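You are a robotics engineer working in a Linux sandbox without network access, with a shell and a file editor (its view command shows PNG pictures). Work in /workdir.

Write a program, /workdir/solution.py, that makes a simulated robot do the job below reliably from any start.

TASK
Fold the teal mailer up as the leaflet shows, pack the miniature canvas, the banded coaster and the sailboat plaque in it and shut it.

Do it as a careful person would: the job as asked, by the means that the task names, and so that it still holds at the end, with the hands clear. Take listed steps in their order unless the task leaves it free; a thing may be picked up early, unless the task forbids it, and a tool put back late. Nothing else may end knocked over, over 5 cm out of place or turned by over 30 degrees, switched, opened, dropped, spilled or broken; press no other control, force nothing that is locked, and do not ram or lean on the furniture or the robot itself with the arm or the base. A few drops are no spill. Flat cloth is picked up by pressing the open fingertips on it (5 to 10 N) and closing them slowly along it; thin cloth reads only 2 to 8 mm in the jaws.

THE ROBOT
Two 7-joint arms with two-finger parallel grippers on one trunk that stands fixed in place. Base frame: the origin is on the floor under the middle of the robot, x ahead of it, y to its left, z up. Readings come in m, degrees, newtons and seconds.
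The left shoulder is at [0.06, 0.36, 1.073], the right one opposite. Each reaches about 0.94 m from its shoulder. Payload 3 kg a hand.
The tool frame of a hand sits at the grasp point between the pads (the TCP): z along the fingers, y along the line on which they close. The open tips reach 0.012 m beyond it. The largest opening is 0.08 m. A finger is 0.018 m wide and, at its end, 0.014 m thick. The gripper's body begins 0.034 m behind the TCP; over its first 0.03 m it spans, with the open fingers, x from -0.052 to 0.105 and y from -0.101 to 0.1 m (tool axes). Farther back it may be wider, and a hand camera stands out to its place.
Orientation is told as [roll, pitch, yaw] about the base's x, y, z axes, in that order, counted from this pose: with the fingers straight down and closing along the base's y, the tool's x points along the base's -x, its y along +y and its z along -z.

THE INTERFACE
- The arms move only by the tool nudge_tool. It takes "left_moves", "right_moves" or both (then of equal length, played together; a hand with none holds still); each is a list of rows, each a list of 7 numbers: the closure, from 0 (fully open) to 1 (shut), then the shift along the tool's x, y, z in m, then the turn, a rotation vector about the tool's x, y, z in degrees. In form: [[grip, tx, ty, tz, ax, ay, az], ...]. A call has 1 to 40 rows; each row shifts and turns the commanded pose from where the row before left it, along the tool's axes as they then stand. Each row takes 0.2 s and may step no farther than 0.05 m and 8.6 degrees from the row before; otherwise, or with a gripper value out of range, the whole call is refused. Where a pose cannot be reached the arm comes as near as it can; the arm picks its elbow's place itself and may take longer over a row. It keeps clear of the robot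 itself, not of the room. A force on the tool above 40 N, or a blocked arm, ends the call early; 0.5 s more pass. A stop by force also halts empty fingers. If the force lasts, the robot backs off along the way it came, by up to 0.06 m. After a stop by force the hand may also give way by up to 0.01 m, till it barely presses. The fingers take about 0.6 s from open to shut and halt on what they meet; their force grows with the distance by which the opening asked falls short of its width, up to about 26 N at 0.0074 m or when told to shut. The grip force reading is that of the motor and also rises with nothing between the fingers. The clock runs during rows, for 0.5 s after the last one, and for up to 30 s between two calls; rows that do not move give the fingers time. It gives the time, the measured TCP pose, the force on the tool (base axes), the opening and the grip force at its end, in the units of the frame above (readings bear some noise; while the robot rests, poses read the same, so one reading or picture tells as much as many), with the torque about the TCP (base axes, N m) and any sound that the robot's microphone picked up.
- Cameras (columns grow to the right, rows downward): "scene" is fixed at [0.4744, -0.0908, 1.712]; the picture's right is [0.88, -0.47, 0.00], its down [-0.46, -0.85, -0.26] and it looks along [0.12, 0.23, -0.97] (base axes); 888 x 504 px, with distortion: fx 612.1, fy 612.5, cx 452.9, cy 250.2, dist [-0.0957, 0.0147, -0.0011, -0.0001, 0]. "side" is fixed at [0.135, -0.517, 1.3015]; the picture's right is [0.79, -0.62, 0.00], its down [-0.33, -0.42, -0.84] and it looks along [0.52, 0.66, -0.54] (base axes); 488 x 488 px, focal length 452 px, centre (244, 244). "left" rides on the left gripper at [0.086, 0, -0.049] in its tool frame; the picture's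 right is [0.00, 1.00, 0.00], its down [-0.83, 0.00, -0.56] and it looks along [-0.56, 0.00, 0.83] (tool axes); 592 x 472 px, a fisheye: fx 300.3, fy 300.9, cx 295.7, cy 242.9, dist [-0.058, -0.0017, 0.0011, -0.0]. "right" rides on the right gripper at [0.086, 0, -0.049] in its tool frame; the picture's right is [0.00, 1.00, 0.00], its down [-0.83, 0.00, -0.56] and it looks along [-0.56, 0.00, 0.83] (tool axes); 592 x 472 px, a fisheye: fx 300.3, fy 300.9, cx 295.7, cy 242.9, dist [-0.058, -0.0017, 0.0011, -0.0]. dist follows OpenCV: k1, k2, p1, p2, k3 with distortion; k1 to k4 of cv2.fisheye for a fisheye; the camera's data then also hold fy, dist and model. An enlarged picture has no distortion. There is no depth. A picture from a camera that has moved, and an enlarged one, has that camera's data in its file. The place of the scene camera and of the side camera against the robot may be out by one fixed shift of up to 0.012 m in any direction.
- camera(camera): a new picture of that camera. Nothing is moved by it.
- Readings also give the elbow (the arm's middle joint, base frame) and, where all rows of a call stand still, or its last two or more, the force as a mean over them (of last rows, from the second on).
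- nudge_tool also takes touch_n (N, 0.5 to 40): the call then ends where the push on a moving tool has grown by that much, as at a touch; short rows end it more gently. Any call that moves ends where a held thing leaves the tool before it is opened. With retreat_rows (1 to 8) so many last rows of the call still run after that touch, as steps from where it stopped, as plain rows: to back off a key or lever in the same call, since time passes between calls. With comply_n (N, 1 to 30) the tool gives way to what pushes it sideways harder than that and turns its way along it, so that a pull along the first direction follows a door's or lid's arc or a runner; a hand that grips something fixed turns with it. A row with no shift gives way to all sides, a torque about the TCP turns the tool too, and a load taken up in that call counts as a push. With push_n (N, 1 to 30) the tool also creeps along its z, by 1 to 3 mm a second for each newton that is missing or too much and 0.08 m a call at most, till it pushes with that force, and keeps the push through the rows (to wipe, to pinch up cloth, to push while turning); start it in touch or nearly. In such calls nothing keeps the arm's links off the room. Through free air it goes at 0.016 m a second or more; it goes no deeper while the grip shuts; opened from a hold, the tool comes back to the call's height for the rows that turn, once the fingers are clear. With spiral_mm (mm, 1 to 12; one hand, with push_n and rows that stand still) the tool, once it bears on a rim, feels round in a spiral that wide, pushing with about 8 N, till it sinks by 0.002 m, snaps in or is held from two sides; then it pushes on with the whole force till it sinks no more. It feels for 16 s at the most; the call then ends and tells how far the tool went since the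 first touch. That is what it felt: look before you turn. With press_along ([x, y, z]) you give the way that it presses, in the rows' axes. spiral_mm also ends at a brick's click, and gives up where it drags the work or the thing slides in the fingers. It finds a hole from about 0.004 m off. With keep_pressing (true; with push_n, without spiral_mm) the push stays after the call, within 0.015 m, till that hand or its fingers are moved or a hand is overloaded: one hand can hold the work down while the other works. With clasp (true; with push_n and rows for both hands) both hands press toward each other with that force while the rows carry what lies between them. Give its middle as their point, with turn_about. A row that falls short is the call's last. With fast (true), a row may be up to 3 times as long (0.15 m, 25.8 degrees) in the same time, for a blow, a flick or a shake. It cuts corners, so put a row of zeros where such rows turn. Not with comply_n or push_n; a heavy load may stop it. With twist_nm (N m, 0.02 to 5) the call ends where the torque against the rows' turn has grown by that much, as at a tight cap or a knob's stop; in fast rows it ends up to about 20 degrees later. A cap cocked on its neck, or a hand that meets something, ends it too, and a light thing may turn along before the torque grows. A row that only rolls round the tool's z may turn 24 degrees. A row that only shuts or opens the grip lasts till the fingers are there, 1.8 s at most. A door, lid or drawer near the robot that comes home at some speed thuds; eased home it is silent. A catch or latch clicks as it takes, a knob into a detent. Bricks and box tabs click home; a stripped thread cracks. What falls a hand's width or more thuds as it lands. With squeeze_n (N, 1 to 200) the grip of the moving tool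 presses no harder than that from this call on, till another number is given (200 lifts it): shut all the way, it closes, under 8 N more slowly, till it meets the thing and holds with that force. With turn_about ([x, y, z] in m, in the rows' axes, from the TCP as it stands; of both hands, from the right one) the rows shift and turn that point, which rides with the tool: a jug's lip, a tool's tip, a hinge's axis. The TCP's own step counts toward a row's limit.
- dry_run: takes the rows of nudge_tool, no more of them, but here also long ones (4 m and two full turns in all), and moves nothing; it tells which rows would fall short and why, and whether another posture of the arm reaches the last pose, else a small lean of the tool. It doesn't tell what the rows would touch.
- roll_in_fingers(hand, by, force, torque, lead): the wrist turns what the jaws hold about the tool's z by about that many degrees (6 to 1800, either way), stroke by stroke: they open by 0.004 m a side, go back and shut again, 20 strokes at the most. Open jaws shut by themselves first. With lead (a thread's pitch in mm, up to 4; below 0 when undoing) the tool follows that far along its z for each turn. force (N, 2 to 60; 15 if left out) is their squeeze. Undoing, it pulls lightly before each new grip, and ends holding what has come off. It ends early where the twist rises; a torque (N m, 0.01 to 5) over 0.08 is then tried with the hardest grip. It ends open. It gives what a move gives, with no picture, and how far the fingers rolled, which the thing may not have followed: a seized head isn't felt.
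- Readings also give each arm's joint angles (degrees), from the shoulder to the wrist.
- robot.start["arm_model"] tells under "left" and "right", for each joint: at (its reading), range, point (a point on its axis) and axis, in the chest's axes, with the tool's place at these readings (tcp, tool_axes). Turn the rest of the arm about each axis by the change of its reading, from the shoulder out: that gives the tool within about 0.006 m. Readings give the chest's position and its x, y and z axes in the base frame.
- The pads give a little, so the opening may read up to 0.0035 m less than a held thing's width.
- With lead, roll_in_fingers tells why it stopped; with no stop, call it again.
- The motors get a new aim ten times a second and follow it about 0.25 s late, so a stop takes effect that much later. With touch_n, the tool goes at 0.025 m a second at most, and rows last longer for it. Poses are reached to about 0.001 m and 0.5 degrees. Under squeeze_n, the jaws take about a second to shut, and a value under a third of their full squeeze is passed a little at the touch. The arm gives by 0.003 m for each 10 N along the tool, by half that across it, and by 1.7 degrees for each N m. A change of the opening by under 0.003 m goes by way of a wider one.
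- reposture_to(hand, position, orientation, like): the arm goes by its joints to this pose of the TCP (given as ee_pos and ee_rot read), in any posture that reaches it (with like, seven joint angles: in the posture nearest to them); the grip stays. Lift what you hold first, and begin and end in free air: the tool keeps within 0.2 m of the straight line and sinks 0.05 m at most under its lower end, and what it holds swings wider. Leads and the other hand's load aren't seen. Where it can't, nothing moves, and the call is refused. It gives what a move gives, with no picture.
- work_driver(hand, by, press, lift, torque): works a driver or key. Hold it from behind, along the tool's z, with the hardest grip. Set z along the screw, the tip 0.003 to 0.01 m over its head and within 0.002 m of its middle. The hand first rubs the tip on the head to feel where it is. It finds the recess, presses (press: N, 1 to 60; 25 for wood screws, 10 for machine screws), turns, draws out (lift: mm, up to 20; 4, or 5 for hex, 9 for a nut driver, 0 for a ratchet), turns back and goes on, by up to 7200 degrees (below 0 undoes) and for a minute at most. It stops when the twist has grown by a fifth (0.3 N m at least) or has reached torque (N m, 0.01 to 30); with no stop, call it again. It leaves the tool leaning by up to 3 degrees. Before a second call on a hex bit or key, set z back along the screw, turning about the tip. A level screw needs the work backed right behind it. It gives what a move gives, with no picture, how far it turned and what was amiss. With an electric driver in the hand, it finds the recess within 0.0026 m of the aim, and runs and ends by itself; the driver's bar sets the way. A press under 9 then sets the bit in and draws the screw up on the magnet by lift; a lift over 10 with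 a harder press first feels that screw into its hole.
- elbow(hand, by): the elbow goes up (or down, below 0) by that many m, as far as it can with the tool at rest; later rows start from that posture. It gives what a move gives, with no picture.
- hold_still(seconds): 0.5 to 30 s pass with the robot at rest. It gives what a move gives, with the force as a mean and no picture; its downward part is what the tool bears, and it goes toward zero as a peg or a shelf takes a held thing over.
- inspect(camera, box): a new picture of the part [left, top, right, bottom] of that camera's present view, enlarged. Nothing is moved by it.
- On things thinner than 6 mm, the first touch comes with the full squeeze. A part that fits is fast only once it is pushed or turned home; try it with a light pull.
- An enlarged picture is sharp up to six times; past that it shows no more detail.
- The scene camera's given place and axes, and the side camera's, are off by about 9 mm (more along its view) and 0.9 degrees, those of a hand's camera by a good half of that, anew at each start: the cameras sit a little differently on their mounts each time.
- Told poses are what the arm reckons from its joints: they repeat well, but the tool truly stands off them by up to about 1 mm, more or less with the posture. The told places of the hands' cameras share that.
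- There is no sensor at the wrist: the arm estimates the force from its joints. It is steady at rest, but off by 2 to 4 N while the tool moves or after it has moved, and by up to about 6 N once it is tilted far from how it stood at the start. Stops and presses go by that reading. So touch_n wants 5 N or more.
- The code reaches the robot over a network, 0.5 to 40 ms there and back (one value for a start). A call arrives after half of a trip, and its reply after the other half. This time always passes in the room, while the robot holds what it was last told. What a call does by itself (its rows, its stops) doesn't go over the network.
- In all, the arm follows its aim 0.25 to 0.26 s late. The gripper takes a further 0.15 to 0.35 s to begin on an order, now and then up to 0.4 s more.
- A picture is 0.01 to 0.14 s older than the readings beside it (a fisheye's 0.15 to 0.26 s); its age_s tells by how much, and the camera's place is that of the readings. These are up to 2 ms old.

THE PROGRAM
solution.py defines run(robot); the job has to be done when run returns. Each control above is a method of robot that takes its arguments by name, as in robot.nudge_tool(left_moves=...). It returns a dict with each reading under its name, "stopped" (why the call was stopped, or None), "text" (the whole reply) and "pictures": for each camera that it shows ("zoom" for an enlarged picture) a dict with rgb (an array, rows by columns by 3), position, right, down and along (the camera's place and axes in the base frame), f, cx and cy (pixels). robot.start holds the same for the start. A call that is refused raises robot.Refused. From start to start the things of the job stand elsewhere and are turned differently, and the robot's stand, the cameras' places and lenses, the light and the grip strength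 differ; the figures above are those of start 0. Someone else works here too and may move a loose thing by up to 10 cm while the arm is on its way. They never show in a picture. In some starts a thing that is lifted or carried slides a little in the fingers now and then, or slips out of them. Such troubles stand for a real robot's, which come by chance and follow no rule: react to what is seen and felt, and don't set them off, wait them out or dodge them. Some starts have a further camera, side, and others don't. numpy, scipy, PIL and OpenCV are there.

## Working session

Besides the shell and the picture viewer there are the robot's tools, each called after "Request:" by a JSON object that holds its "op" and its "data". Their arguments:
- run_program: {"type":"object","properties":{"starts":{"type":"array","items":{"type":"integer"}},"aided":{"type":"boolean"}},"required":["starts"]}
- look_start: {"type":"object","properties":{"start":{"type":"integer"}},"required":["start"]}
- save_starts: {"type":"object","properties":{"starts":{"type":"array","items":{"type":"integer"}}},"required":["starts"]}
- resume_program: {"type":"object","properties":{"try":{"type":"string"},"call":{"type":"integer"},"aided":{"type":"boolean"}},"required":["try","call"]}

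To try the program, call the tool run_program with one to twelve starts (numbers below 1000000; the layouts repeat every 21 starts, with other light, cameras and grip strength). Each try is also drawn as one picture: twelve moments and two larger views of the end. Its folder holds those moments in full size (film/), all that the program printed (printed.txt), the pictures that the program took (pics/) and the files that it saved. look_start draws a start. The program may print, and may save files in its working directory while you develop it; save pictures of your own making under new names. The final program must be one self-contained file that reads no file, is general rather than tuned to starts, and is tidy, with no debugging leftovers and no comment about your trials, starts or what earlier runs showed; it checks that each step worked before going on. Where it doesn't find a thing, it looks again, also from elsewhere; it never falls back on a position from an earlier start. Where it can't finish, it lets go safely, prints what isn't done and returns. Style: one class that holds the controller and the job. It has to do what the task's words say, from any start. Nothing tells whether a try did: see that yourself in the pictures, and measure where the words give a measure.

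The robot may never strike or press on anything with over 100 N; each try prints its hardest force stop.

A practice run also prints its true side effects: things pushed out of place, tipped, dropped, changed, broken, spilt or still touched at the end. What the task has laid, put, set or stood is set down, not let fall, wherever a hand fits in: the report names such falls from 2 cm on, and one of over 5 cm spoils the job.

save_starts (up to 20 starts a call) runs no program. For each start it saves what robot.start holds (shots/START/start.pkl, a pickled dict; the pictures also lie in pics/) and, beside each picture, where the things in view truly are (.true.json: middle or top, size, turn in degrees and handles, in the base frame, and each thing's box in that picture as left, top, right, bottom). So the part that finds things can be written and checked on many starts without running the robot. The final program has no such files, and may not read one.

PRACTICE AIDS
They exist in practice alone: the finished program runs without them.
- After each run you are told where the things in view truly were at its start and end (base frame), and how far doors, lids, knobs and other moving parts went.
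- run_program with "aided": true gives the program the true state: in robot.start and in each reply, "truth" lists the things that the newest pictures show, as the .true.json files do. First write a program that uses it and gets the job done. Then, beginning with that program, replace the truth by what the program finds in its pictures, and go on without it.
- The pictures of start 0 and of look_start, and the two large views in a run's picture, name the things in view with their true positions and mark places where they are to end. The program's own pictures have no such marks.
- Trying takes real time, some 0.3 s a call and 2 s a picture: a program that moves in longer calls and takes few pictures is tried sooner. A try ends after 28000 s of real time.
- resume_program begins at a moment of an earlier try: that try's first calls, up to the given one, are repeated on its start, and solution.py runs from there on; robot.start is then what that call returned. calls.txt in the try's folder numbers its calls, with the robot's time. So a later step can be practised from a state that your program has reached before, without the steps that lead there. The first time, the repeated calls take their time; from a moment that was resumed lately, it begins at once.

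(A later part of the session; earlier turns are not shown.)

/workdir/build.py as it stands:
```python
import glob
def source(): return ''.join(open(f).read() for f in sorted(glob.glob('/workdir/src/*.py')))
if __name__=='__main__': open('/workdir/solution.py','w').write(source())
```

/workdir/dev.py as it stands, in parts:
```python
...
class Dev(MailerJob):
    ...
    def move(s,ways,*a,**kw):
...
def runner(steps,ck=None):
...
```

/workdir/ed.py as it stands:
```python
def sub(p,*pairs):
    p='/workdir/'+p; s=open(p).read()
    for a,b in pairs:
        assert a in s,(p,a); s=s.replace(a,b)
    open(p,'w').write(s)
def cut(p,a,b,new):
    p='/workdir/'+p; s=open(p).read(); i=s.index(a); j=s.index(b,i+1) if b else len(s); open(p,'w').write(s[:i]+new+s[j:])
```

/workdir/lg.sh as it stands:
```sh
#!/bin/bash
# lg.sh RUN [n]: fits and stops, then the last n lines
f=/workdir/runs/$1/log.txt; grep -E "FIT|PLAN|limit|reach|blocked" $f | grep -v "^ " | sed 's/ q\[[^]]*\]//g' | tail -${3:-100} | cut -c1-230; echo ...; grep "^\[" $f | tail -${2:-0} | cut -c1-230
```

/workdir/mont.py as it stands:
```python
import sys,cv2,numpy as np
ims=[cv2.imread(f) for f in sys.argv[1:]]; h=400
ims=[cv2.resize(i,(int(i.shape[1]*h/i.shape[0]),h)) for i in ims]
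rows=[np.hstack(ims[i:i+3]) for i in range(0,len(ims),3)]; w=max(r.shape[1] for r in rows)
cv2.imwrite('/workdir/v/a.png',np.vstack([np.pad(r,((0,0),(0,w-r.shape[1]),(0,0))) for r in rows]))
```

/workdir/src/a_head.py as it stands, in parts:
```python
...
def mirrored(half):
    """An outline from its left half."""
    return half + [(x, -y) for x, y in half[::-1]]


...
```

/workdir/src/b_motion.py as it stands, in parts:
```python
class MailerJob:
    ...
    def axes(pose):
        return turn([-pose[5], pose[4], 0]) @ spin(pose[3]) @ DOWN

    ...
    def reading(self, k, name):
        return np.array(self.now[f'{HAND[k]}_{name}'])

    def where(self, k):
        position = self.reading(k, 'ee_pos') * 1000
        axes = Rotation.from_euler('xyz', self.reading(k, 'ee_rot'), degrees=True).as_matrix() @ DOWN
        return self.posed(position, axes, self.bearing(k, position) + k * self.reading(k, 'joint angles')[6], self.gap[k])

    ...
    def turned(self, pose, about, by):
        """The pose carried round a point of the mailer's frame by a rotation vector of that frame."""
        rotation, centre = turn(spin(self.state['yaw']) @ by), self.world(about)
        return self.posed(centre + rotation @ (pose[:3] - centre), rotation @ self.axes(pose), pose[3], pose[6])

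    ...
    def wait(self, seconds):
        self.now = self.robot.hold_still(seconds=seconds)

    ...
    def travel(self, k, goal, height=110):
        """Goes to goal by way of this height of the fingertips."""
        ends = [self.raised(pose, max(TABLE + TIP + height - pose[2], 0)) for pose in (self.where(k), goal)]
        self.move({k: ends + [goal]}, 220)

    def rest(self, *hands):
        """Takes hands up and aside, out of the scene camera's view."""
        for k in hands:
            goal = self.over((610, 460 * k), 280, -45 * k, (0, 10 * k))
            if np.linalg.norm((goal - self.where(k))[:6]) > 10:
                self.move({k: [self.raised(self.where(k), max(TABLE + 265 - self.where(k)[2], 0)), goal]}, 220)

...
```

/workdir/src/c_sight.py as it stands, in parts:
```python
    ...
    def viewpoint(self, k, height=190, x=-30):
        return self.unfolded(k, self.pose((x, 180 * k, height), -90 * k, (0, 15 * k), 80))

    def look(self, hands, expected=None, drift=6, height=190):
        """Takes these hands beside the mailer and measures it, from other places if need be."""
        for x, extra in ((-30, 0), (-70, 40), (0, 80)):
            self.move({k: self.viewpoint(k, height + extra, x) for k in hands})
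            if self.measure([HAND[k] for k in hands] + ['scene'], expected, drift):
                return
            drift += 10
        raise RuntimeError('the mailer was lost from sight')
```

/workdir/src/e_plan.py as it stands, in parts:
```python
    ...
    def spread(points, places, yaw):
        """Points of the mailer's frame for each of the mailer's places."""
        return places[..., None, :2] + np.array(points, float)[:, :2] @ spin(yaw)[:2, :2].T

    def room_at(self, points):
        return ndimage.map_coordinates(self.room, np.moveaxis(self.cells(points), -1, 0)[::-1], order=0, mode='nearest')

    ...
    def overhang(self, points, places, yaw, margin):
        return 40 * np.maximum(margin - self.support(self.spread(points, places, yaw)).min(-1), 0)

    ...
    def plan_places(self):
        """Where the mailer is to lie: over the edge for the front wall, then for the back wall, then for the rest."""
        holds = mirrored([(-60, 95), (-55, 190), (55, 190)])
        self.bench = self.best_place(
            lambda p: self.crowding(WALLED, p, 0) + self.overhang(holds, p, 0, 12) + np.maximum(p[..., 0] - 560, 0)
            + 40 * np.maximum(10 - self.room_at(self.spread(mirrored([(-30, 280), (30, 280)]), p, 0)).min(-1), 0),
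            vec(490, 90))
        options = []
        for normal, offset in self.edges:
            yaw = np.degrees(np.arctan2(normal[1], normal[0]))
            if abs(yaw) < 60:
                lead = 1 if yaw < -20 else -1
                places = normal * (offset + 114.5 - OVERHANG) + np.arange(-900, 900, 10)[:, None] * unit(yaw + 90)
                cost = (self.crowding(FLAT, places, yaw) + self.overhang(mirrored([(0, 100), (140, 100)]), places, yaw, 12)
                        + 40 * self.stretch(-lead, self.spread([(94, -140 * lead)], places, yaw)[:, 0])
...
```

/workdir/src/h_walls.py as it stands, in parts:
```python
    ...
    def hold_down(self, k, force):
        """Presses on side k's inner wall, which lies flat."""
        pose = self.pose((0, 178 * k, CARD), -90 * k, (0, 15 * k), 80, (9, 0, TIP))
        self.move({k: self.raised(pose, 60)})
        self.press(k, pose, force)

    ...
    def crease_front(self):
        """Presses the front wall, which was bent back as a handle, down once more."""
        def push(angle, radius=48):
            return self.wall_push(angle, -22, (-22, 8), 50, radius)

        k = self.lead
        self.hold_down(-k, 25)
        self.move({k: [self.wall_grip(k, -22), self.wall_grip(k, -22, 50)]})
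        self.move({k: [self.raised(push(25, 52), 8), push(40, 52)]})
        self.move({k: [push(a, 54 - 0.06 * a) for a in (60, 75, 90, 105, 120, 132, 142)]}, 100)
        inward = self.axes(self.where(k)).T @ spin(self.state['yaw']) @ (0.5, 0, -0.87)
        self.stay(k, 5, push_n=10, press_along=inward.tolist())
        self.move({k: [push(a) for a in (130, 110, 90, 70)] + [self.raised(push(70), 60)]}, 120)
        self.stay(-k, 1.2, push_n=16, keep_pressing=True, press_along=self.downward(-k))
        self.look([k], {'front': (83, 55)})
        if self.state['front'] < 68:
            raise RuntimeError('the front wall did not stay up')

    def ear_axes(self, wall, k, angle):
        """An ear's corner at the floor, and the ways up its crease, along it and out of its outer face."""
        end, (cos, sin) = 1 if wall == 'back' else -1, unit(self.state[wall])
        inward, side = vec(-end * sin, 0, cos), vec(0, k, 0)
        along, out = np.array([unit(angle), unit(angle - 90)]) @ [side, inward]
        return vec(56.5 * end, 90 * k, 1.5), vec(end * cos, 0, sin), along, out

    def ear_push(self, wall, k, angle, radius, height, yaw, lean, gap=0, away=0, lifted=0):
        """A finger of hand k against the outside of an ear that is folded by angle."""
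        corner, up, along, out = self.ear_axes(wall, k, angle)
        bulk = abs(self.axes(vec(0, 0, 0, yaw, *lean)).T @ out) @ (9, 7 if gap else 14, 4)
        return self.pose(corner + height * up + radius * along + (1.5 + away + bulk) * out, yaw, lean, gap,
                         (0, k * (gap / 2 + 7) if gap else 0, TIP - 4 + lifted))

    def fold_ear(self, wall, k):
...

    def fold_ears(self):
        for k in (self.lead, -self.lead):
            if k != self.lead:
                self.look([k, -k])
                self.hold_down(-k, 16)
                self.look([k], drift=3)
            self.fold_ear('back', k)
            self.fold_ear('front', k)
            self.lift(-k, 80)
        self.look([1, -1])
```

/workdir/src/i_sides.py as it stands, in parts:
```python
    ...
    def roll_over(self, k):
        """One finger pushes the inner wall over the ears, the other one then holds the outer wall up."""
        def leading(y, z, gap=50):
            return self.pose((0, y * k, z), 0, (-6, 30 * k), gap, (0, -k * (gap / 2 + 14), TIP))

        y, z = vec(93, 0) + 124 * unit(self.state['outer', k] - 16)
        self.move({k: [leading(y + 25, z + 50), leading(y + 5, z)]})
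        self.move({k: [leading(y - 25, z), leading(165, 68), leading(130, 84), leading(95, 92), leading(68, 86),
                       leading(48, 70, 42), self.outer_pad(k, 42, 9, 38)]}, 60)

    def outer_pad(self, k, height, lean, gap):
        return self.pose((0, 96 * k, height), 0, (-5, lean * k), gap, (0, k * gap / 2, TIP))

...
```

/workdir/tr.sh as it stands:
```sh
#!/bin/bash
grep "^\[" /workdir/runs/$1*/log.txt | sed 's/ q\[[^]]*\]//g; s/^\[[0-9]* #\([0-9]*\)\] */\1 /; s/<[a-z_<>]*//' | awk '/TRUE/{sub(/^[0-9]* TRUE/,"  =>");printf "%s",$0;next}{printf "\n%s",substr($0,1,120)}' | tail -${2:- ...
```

```bash
cd /workdir; grep "^\[" runs/108_start6/log.txt | sed -n '/#135\]/,/#147\]/p' | cut -c1-150;  grep "^\[" runs/108_start4/log.txt | sed -n '/#105\]/,/#109\]/p' | cut -c1-150; for n in 7 9; do echo "== $n"; ./lg.sh 108_start$n 7 8 | grep -v "^\[.*Trace\|^dev"; done
```

```text
[238 #135]   fold_ear<fold_ears |R [ -80 -131 29] F[0 0 1] op0.0 q[ 85 32 -36 151 -5 -17 61]
[241 #136]   fold_ear<fold_ears |R [-22 -85 39] F[-2 -1 1] op0.0 q[-23 52 53 128 -43 23 58]
[247 #138]   fold_ear<fold_ears |R [ -58 -149 89] F[-1 -1 -2] op0.0 q[ 33 17 -6 152 -44 -18 73]
[250 #139]   look<fold_ear |R [ -30 -180 190] F[-1 2 0] op79.9 q[-62 46 91 142 -52 44 -25]
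[251 #142] FIT fold_ear True x=503 y=98 yaw=6 eRF=10(+2)
[255 #143]   fold_ear<fold_ears |R [ -82 -130 30] F[-2 1 0] op0.0 q[ -24 45 56 138 -113 37 118]
[258 #144]   fold_ear<fold_ears |R [-21 -85 38] F[ 1 -1 0] op0.0 q[-31 69 64 119 -60 40 60]
[263 #146]   fold_ear<fold_ears |R [ -58 -149 89] F[1 3 0] op0.0 q[-38 42 59 139 -98 15 98]
[266 #147]   look<fold_ear |R [ -30 -179 191] F[0 1 0] op79.9 q[-58 57 88 134 -58 53 -28]
[192 #105]   fold_ear<fold_ears |R [ -82 -130 29] F[ 1 -1 1] op0.0 q[-74 -44 135 135 110 9 -35]
[195 #106]   fold_ear<fold_ears |R [-21 -85 39] F[-1 -2 0] op0.0 q[-95 -44 131 122 81 54 -20]
[200 #108]   fold_ear<fold_ears |R [ -59 -149 89] F[-1 1 0] op0.0 q[-78 -27 125 142 106 22 -46]
[203 #109]   look<fold_ear |R [ -30 -180 189] F[-1 0 0] op79.7 q[-57 -7 88 142 36 36 -87]
== 7
[285 #171] FIT fold_ear True x=496 y=132 yaw=4 eLF=67(-5)
[290 #178] FIT fold_ears True x=496 y=132 yaw=4 eLF=68(-4)
[317 #196] FIT fold_side True x=498(+2) y=133 yaw=4 eRF=72(-14) eLF=68(-4) Ro=44
[330 #203] FIT fold_side True x=497 y=132 yaw=4 F=84 B=65 eLF=68(-4) Rt=55(+17) Ri=73(-9) Ro=84(-3)
[368 #225] FIT fold_side True x=496 y=131 yaw=4 lid=-1 eRB=87(-2) eRF=87(-2) eLF=69(-3) Rt=88(+4) Ri=98(+3) Ro=86(-3)
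[396 #243] FIT fold_side True x=496 y=127 yaw=4 eRB=87(-3) eLF=68(-15) Rt=88(+7) Li=2(+3) Lo=40
[404 #245]   roll_over<fold_side |L [ 3 91 67] F[0 3 3] op38.3 stopped in row 19 (left hand): F passed its limit at 40 N (t
...
[391 #238]   raise_side<fold_side |L [ 0 181 117] F[-1 -1 -1] op50.2 q[-56 9 52 148 51 38 -44]
[394 #239]   fold_side<<module> |L [-30 180 190] F[ 0 1 -1] op80.0 q[ -45 -20 50 154 44 46 -116]
[395 #240]   look<fold_side |L [-30 179 190] F[-1 0 0] op80.0 q[ -45 -20 50 154 44 46 -116]
[396 #243] FIT fold_side True x=496 y=127 yaw=4 eRB=87(-3) eLF=68(-15) Rt=88(+7) Li=2(+3) Lo=40
[400 #244]   roll_over<fold_side |L [ 1 245 31] F[-2 1 0] op49.9 q[-54 26 44 148 47 17 -55]
[404 #245]   roll_over<fold_side |L [ 3 91 67] F[0 3 3] op38.3 q[-40 24 55 148 57 8 -42] stopped in row 19 (left hand): F passed its limit at 40 N (t
== 9
[196 #109] FIT fold_ear True x=452 y=159 yaw=5 eRF=68(+62)
[200 #116] FIT fold_ears True x=453 y=158 yaw=5 eRF=67(+62)
[209 #124] FIT fold_ears True x=454 y=158 yaw=5 eRF=67(+61)
[222 #132] FIT fold_ear True x=453 y=158 yaw=5 eRF=67(+61) eLB=65(-2)
[241 #140] FIT fold_ear True x=461 y=156 yaw=3 F=77 eRF=67(+61) eLF=68(-6)
[245 #147] FIT fold_ears True x=461 y=157 yaw=3 eRF=67(+62) eLF=69(-6)
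[260 #156]   raise_side<fold_side |R [ 7 -117 101] F[ 1 -6 0] op6.2 |L [-58 70 40] F[-1 5 1] op2.8 stopped in row 13 (right hand): F passed its limit at 44 N (
...
[253 #151]   raise_side<fold_side |R [ 0 -216 145] F[2 4 2] op59.9 q[-60 66 72 147 -19 9 13] |L [-56 67 45] F[ 2 -2 3] op2.8 q[ -90 -34 110 156 99 57 -151]
[254 #152]   raise_side<fold_side |R [ 0 -216 114] F[2 3 2] op59.9 q[-57 68 67 146 -20 6 10]
[255 #153]   raise_side<fold_side |R [ 0 -178 90] F[2 4 1] op59.9 q[-48 70 63 142 -19 0 10]
[256 #154]   pinch<raise_side |R [ 0 -178 91] F[3 4 1] op59.9 q[-48 70 63 143 -19 0 10]
[257 #155]   pinch<raise_side |R [ 0 -178 91] F[3 0 2] op2.5 q[-48 70 64 142 -19 1 10]
[260 #156]   raise_side<fold_side |R [ 7 -117 101] F[ 1 -6 0] op6.2 q[ 16 28 29 119 -24 41 58] |L [-58 70 40] F[-1 5 1] op2.8 q[ -78 -38 110 155 93 45 -134] stopped in row 13 (right hand): F passed its limit at 44 N (
```

```bash
cd /workdir
grep CHECK runs/108_start9/log.txt | cut -c1-50; cat > solution.py <<'E'
import sys; sys.path.insert(0,'/workdir'); import dev
from dev import *
def ear(s):
    k=-1; wall='front'; s.trace='scene right'; s.show='x y yaw F eRF Ro'
    steps = ((0, -24, 6), (12,-23,10),(25, -22, 14), (37,-19,17),(50, -16, 21), (75, -7, 24), (100, 2, 24), (122, 9, 22))
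    way = [(a, 41 - 0.04 * a, 35, 0, (x, y * k), 0) for a, x, y in steps]
    s.move({k: [s.ear_push(wall, k, *way[0], 10, lifted) for lifted in (70, 0)]})
    for step in way: s.move({k: s.ear_push(wall, k, *step)}, 60)
run=dev.runner(["fold_ear('back',-1)",ear],'108_start9')
E
```

```text
[27 #20] CHECKPOINT survey 20 {'x': 386, 'y': 145,
[27 #20] CHECKPOINT clear_way 20 {'x': 386, 'y': 1
[49 #31] CHECKPOINT slide_to_brink 31 {'x': 368, '
[79 #50] CHECKPOINT raise_front 50 {'x': 376, 'y':
[124 #71] CHECKPOINT raise_back 71 {'x': 437, 'y':
[150 #85] CHECKPOINT crease_front 85 {'x': 437, 'y
[245 #147] CHECKPOINT fold_ears 147 {'x': 461, 'y'
```

Request:
{"op": "resume_program", "data": {"try": "108_start9", "call": 85, "aided": true}}

```text
start 9: the program ran to its end; ended at 176 s after 35 calls; force stops 0; side effects: mailer right front ear is still touched; mailer left inner is still touched; picture: runs/110_start9/film.png
truly, at the start (base frame, m): teal mailer middle [0.386, 0.145, 0.741], turned -97.0 degrees; miniature canvas middle [0.359, -0.134, 0.748], turned 41.0 degrees; teal mailer inside top [0.39, 0.144, 0.743], turned -97.0 degrees; banded coaster middle [0.556, -0.099, 0.748], turned 23.0 degrees; sailboat plaque middle [0.49, -0.12, 0.749], turned 89.0 degrees; teal mailer left back ear middle [0.484, 0.248, 0.741], turned to 0.0 degrees (shut 90.0, open 0.0); teal mailer left lid wing middle [0.568, 0.225, 0.741], turned to 0.0 degrees (shut 90.0, open 0.0); teal mailer left wall top middle [0.406, 0.298, 0.741], turned to 0.0 degrees (shut 90.0, open 0.0); teal mailer left outer wall middle [0.401, 0.266, 0.741], turned to -0.0 degrees (shut 90.0, open 0.0); teal mailer left inner wall middle [0.41, 0.33, 0.741], turned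 to 0.0 degrees (shut 90.0, open 0.0); teal mailer back wall middle [0.471, 0.134, 0.741], turned to -0.0 degrees (shut 90.0, open 0.0); teal mailer lid middle [0.554, 0.123, 0.741], turned to -0.0 degrees (shut 90.0, open 0.0); holed disc middle [0.535, 0.459, 0.75], turned -90.0 degrees; teal mailer left front ear middle [0.317, 0.269, 0.741], turned to -0.0 degrees (shut 90.0, open 0.0); teal mailer tuck flap middle [0.634, 0.113, 0.741], turned to -0.0 degrees (shut 90.0, open 0.0); top knob middle [0.37, 0.464, 0.76], turned -90.0 degrees
truly, at the end (base frame, m): teal mailer middle [0.452, 0.157, 0.742], turned -86.0 degrees; miniature canvas middle [0.359, -0.134, 0.748], turned 41.0 degrees; teal mailer inside top [0.456, 0.158, 0.743], turned -86.0 degrees; banded coaster middle [0.556, -0.099, 0.748], turned 23.0 degrees; sailboat plaque middle [0.49, -0.12, 0.749], turned 89.0 degrees; teal mailer left wall top middle [0.44, 0.312, 0.741], turned to -0.5 degrees (shut 90.0, open 0.0); teal mailer left inner wall middle [0.438, 0.343, 0.741], turned to 0.6 degrees (shut 90.0, open 0.0); teal mailer right front ear middle [0.422, 0.04, 0.764], turned to 2.4 degrees (shut 90.0, open 0.0); teal mailer left outer wall middle [0.443, 0.279, 0.741], turned to 0.2 degrees (shut 90.0, open 0.0); teal mailer left front ear middle [0.402, 0.269, 0.765], turned to -3.3 degrees (shut 90.0, open 0.0); teal mailer right outer wall middle [0.462, 0.035, 0.742], turned to -0.9 degrees (shut 90.0, open 0.0); teal mailer left back ear middle [0.511, 0.277, 0.767], turned to 0.1 degrees (shut 90.0, open 0.0); teal mailer right back ear middle [0.507, 0.061, 0.777], turned to 66.4 degrees (shut 90.0, open 0.0); teal mailer right wall top middle [0.464, 0.003, 0.742], turned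 to 1.3 degrees (shut 90.0, open 0.0); teal mailer front wall middle [0.413, 0.154, 0.765], turned to 125.9 degrees (shut 90.0, open 0.0); teal mailer right inner wall middle [0.466, -0.029, 0.743], turned to 1.3 degrees (shut 90.0, open 0.0)
truly, parts that move: teal mailer left back ear turns from 90 (shut) to 0 (open) degrees: 0 at the start, -0.2 to 0.2 on the way, 0.1 at the end; teal mailer left lid wing turns from 90 (shut) to 0 (open) degrees: 0 at the start, 0 to 0.1 on the way, 0 at the end; teal mailer left wall top turns from 90 (shut) to 0 (open) degrees: 0 at the start, -0.8 to 0.3 on the way, -0.5 at the end; teal mailer left outer wall turns from 90 (shut) to 0 (open) degrees: -0 at the start, -1.2 to 1.7 on the way, 0.2 at the end; teal mailer left inner wall turns from 90 (shut) to 0 (open) degrees: 0 at the start, 0 to 0.9 on the way, 0.6 at the end; teal mailer back wall turns from 90 (shut) to 0 (open) degrees: -0 at the start, -0 to 87.1 on the way, 65.5 at the end; teal mailer lid turns from 90 (shut) to 0 (open) degrees: -0 at the start, -0 to 3.2 on the way, 3.2 at the end; teal mailer left front ear turns from 90 (shut) to 0 (open) degrees: -0 at the start, -17 to -0 on the way, -3.3 at the end
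resumed 108_start9/ck_crease_front.pkl 0.2
OK 176
```

```bash
cd /workdir; ./tr.sh 110 11; cd runs/110_start9/pics; python3 /workdir/mont.py $(ls *right.png | tail -9 | head -6)
```

```text
93 FIT fold_ear True x=438 y=155 yaw=-0 eRB=66
93 CHECKPOINT fold_earbackm1 93 {'x': 437, 'y': 154, 'yaw': 0, 'F': 83, 'B': 66, 'Lo': 0, 'Lt': 0, 'Li': 0, 'eLF': -3, '
94 ear |R [ -81 -131 30] F[1 2 1] op0.0  => x=437 y=154 yaw=0 F=83 Ro=0 eRF=-3 plaque[  53 -274    9] oaster[ 119 -253    8] canvas[ -78 -288    8]
97 ear |R [ -71 -131 31] F[0 2 0] op0.0  => x=437 y=154 yaw=0 F=83 Ro=0 eRF=-0 plaque[  53 -274    9] oaster[ 119 -253    8] canvas[ -78 -288    8]
100 ear |R [ -65 -131 32] F[1 3 1] op0.0  => x=438 y=154 yaw=0 F=86 Ro=0 eRF=7 plaque[  52 -274    9] oaster[ 118 -253    8] canvas[ -79 -288    8]
103 ear |R [ -58 -133 33] F[0 2 1] op0.0  => x=438 y=154 yaw=0 F=92 Ro=0 eRF=10 plaque[  52 -274    9] oaster[ 118 -253    8] canvas[ -79 -288    8]
106 ear |R [ -51 -131 34] F[-2 1 0] op0.0  => x=439 y=154 yaw=0 F=100 Ro=-0 eRF=13 plaque[  51 -274    9] oaster[ 117 -253    8] canvas[ -80 -288    8]
109 ear |R [ -42 -128 35] F[0 0 0] op0.0  => x=440 y=154 yaw=1 F=109 Ro=-4 eRF=16 plaque[  45 -275    9] oaster[ 112 -255    8] canvas[ -86 -287    8]
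112 ear |R [ -29 -115 38] F[-2 1 0] op0.0  => x=446 y=155 yaw=2 F=120 Ro=-6 eRF=13 plaque[  34 -276    9] oaster[ 101 -258    8] canvas[ -97 -286    8]
115 ear |R [-23 -99 38] F[-2 2 1] op0.0  => x=451 y=157 yaw=4 F=124 Ro=-5 eRF=10 plaque[  20 -279    9] oaster[  87 -263    8] canvas[-112 -284    8]
118 ear |R [-22 -84 38] F[-1 1 1] op0.0  => x=452 y=157 yaw=4 F=126 Ro=-1 eRF=2 plaque[  19 -279    9] oaster[  86 -263    8] canvas[-113 -284    8]
```

View /workdir/v/a.png

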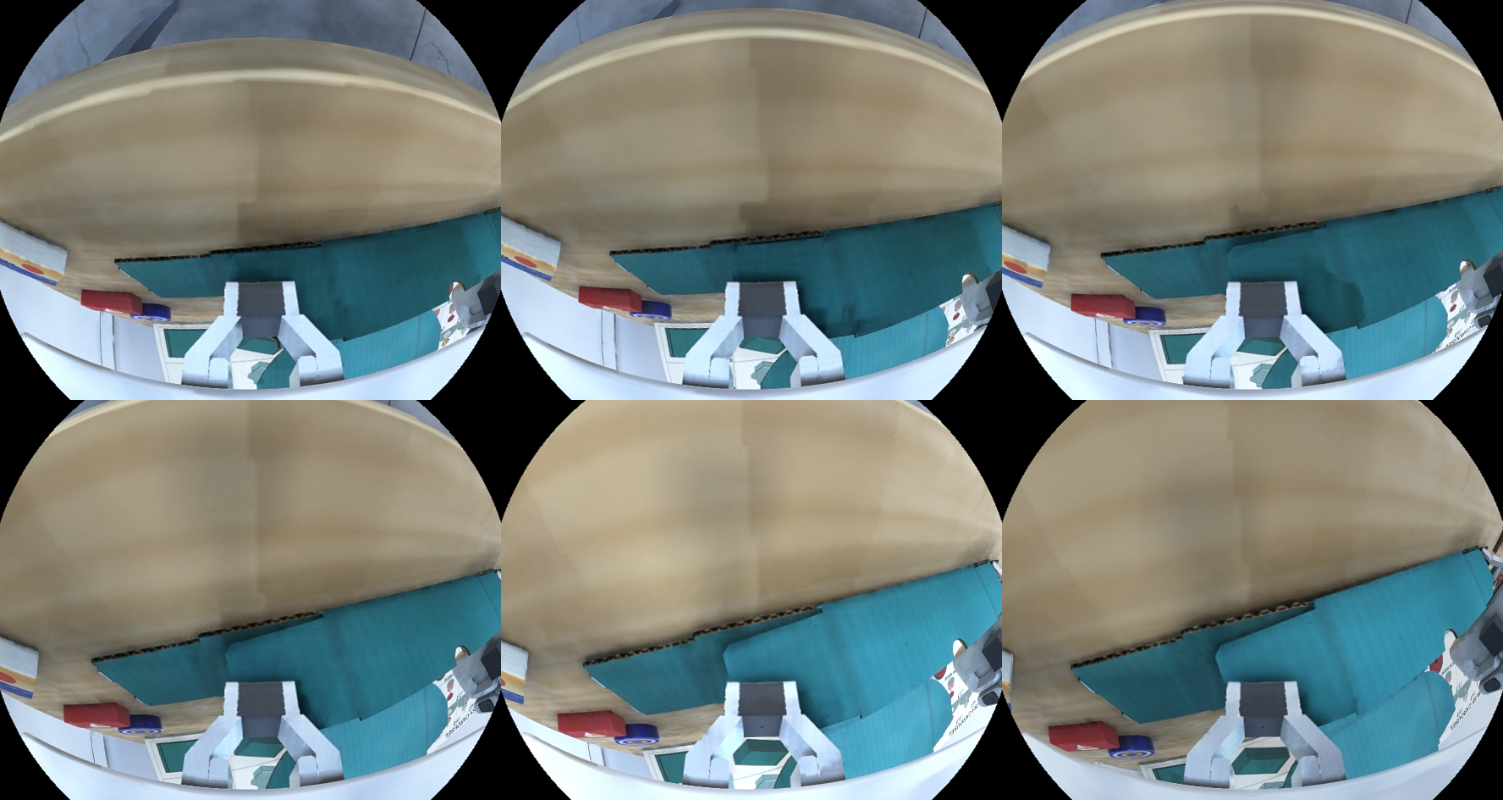

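```bash
cd /workdir; python3 - <<'E'
from ed import *
cut('src/h_walls.py','    def ear_push(','    def fold_ears(','''    def push_back_ear(self, k):
        """One finger pushes the ear round from behind, past the lid's wing."""
        def push(angle, yaw, x, y, away=0, lifted=0):
            corner, up, along, out = self.ear_axes('back', k, angle)
            bulk = abs(self.axes(vec(0, 0, 0, yaw * k, x, y * k)).T @ out) @ (9, 7, 4)
            return self.pose(corner + 37 * up + (42 - 0.06 * angle) * along + (1.5 + away + bulk) * out,
                             yaw * k, (x, y * k), 60, (0, 37 * k, TIP - 4 + lifted))

        way = ((0, -72, -7, 30), (25, -65, -7, 32), (50, -50, -10, 32), (75, -42, -8, 28), (100, -30, -10, 22), (118, -24, -12, 18))
        self.move({k: [push(*way[0], 10, lifted) for lifted in (70, 0)]})
        self.move({k: [push(*step) for step in way]}, 60)
        self.wait(3)
        self.move({k: [push(*step) for step in way[4:1:-1]] + [push(*way[2], 0, 60)]}, 100)

    def twist_front_ear(self, k):
        """The fingers pinch the ear and twist it round: a push would only tilt the wall."""
        def grip(angle, gap=0, height=44):
            pose = self.pose(corner + height * up + 32 * along, -90 * k, (self.state['front'] - 90, 0), gap, (0, 0, 0))
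            return self.turned(pose, corner, -k * angle * up)

        corner, up, along, _ = self.ear_axes('front', k, 0)
        start = self.state.get(('front ear', k), 0)
        self.pinch(k, [grip(start, 40, 110), grip(start, 40)])
        self.move({k: [grip(angle) for angle in np.linspace(start, 114, 8)]}, 60)
        self.wait(3)
        self.move({k: [grip(angle) for angle in (100, 85, 68)]}, 60)
        self.move({k: [grip(68, 30)] * 4 + [grip(68, 30, 110)]})

    def fold_ear(self, wall, k):
        for _ in range(3):
            (self.push_back_ear if wall == 'back' else self.twist_front_ear)(k)
            self.look([k], {(f'{wall} ear', k): (67, 35, 0)}, 3, x=-30 if wall == 'back' else 30)
            if self.state[f'{wall} ear', k] > 52:
                return
        raise RuntimeError(f'a {wall} ear did not stay folded')

''')
sub('src/c_sight.py',('def look(self, hands, expected=None, drift=6, height=190):','def look(self, hands, expected=None, drift=6, height=190, x=-30):'),
('''        for x, extra in ((-30, 0), (-70, 40), (0, 80)):
            self.move({k: self.viewpoint(k, height + extra, x) for k in hands})
''','''        for back, up in ((0, 0), (40, 40), (-30, 80)):
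            self.move({k: self.viewpoint(k, height + up, x - back) for k in hands})
            for k in hands:
                self.untwist(k)
'''))
sub('src/b_motion.py',('''    def rest(self, *hands):''','''    def twisted(self, k, limit):
        return abs(self.reading(k, 'joint angles')[2]) > limit

    def untwist(self, k):
        """Brings the elbow back to the top, which keeps the arm off its joints' ends and off the other arm."""
        if self.twisted(k, 40):
            self.now = self.robot.elbow(hand=HAND[k], by=0.3)
        if self.twisted(k, 90):
            here = self.where(k)
            self.rest(k)
            self.travel(k, here, 250)

    def rest(self, *hands):'''),
('''goal]}, 220)

    def pinch''','''goal]}, 220)
            if self.twisted(k, 30):
                self.now = self.robot.reposture_to(hand=HAND[k], position=self.reading(k, 'ee_pos').tolist(),
                                                   orientation=self.reading(k, 'ee_rot').tolist(),
                                                   like=[0, 6, -10, 118, 10, 60, -62])

    def pinch'''))
sub('src/e_plan.py',('''+ self.overhang(holds, p, 0, 12) + np.maximum(p[..., 0] - 560, 0)
            + 40 * np.maximum(10 - self.room_at(self.spread(mirrored([(-30, 280), (30, 280)]), p, 0)).min(-1), 0),
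            vec(490, 90))''','''+ self.overhang(holds, p, 0, 12) + 2 * np.maximum(530 - p[..., 0], 0)
            + 40 * np.maximum(10 - self.room_at(self.spread(hands, p, 0)).min(-1), 0),
            vec(560, 80))'''),
('''(55, 190)])
''','''(55, 190)])
        hands = mirrored([(-30, 250), (30, 250), (110, 200), (180, 140), (180, 50)])
'''))
sub('src/i_sides.py',('''        def leading(y, z, gap=50):
            return self.pose((0, y * k, z), 0, (-6, 30 * k), gap, (0, -k * (gap / 2 + 14), TIP))''','''        def leading(y, z):
            return self.pose((0, y * k, z), 0, (-6, 30 * k), 40, (0, -34 * k, TIP))'''),
('''leading(68, 86),
                       leading(48, 70, 42), self.outer_pad(k, 42, 9, 38)]}, 60)
''','''leading(68, 86),
                       leading(46, 76)]}, 60)
        self.move({k: self.outer_pad(k, 42, 9, 40)}, 30)
'''),('(0, 96 * k, height)','(0, 95 * k, height)'))
sub('src/h_walls.py',('self.hold_down(-k, 25)','self.hold_down(-k, 21)'))
E
grep "^\[" runs/108_start3/log.txt | sed 's/ q\[[^]]*\]//g' | grep -E "slide_to_brink<<|PLAN" | cut -c1-150; cat t.py
```

```text
[27 #20] PLAN [464.3788 125.7964 116.1321] [416.5 130.    0. ] [420. 130.   0.] [490. 120.   0.]
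[58 #25]   slide_to_brink<<module> |L [-69 20 6] F[ 4 -3 10] op79.9
[80 #36]   slide_to_brink<<module> |L [-73 -55 5] F[2 0 9] op79.9
[101 #48]   slide_to_brink<<module> |R [ -59 -111 6] F[ 3 -4 10] op79.2
import pickle,json,types,dev,sys
from dev import *
ims=[]
for n in map(int,sys.argv[1:]):
    st=pickle.load(open(f'shots/{n}/start.pkl','rb')); s=MailerJob(types.SimpleNamespace(start=st))
    P=[s.prepared(c,st['pictures'][c]) for c in ('left','right','scene')]; th={}
    import glob
    for f in glob.glob(f'shots/{n}/pics/*.true.json'):
        j=json.load(open(f)); th.update({t['name']:t for t in (j if isinstance(j,list) else j.get('things',j.get('truth')))})
    s.state,sc=s.find_blank(P); s.state,_=s.fit(P,s.state,dict(x=15,y=15,yaw=5),True); o=f'{n} {sc:.2f}'
    for nme in THINGS:
        tr=[v for k,v in th.items() if k.endswith(nme)]; p=s.find_thing(nme,P[1:]); 
        if tr: s.things[nme]=t=vec(tr[0]['centre'][0]*1000,tr[0]['centre'][1]*1000,tr[0]['yaw'])
        o+=f" {s.score:.2f}:{np.linalg.norm((p-t)[:2]):.0f}" if p is not None and tr else f' {s.score:.2f}:-'
    s.map_table(P); im=s.table_map(P[-1],'smooth').astype(np.uint8).copy(); im[s.room==0]//=np.array([1,4,4],np.uint8)
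    pl=np.stack(np.meshgrid(*map(np.arange,MAP_CELLS)),-1)*CELL+MAP_CORNER; im[abs(s.support(pl))<1.5]=(0,255,0)
    s.plan_places(); path=s.slide_path(s.brink); names,ap=s.in_the_way(); print(o,s.brink.round(),s.pinned,s.bench,names)
    for nme in names: s.things[nme]=p=s.parking(nme,ap); cv2.polylines(im,[np.round(s.cells(s.spread(mirrored([(-THINGS[nme][0]/2,THINGS[nme][1]/2),(THINGS[nme][0]/2,THINGS[nme][1]/2)]),p,p[2]))).astype(np.int32)],True,(0,0,0),2)
    for o,p,c in [(FLAT,p,(255,255,255)) for p in path[::6]]+[(FLAT,s.brink,(255,255,0)),(FLAT,s.pinned,(255,0,255)),(WALLED,s.bench,(0,0,255))]:
        cv2.polylines(im,[np.round(s.cells(s.spread(o,p,p[2]))).astype(np.int32)],True,c,1)
    ims.append(im.transpose(1,0,2)[::-1,::-1][20:,:440])
cv2.imwrite('v/a.png',np.vstack([np.hstack(ims[:3]),np.hstack(ims[3:6])])[...,::-1])
```

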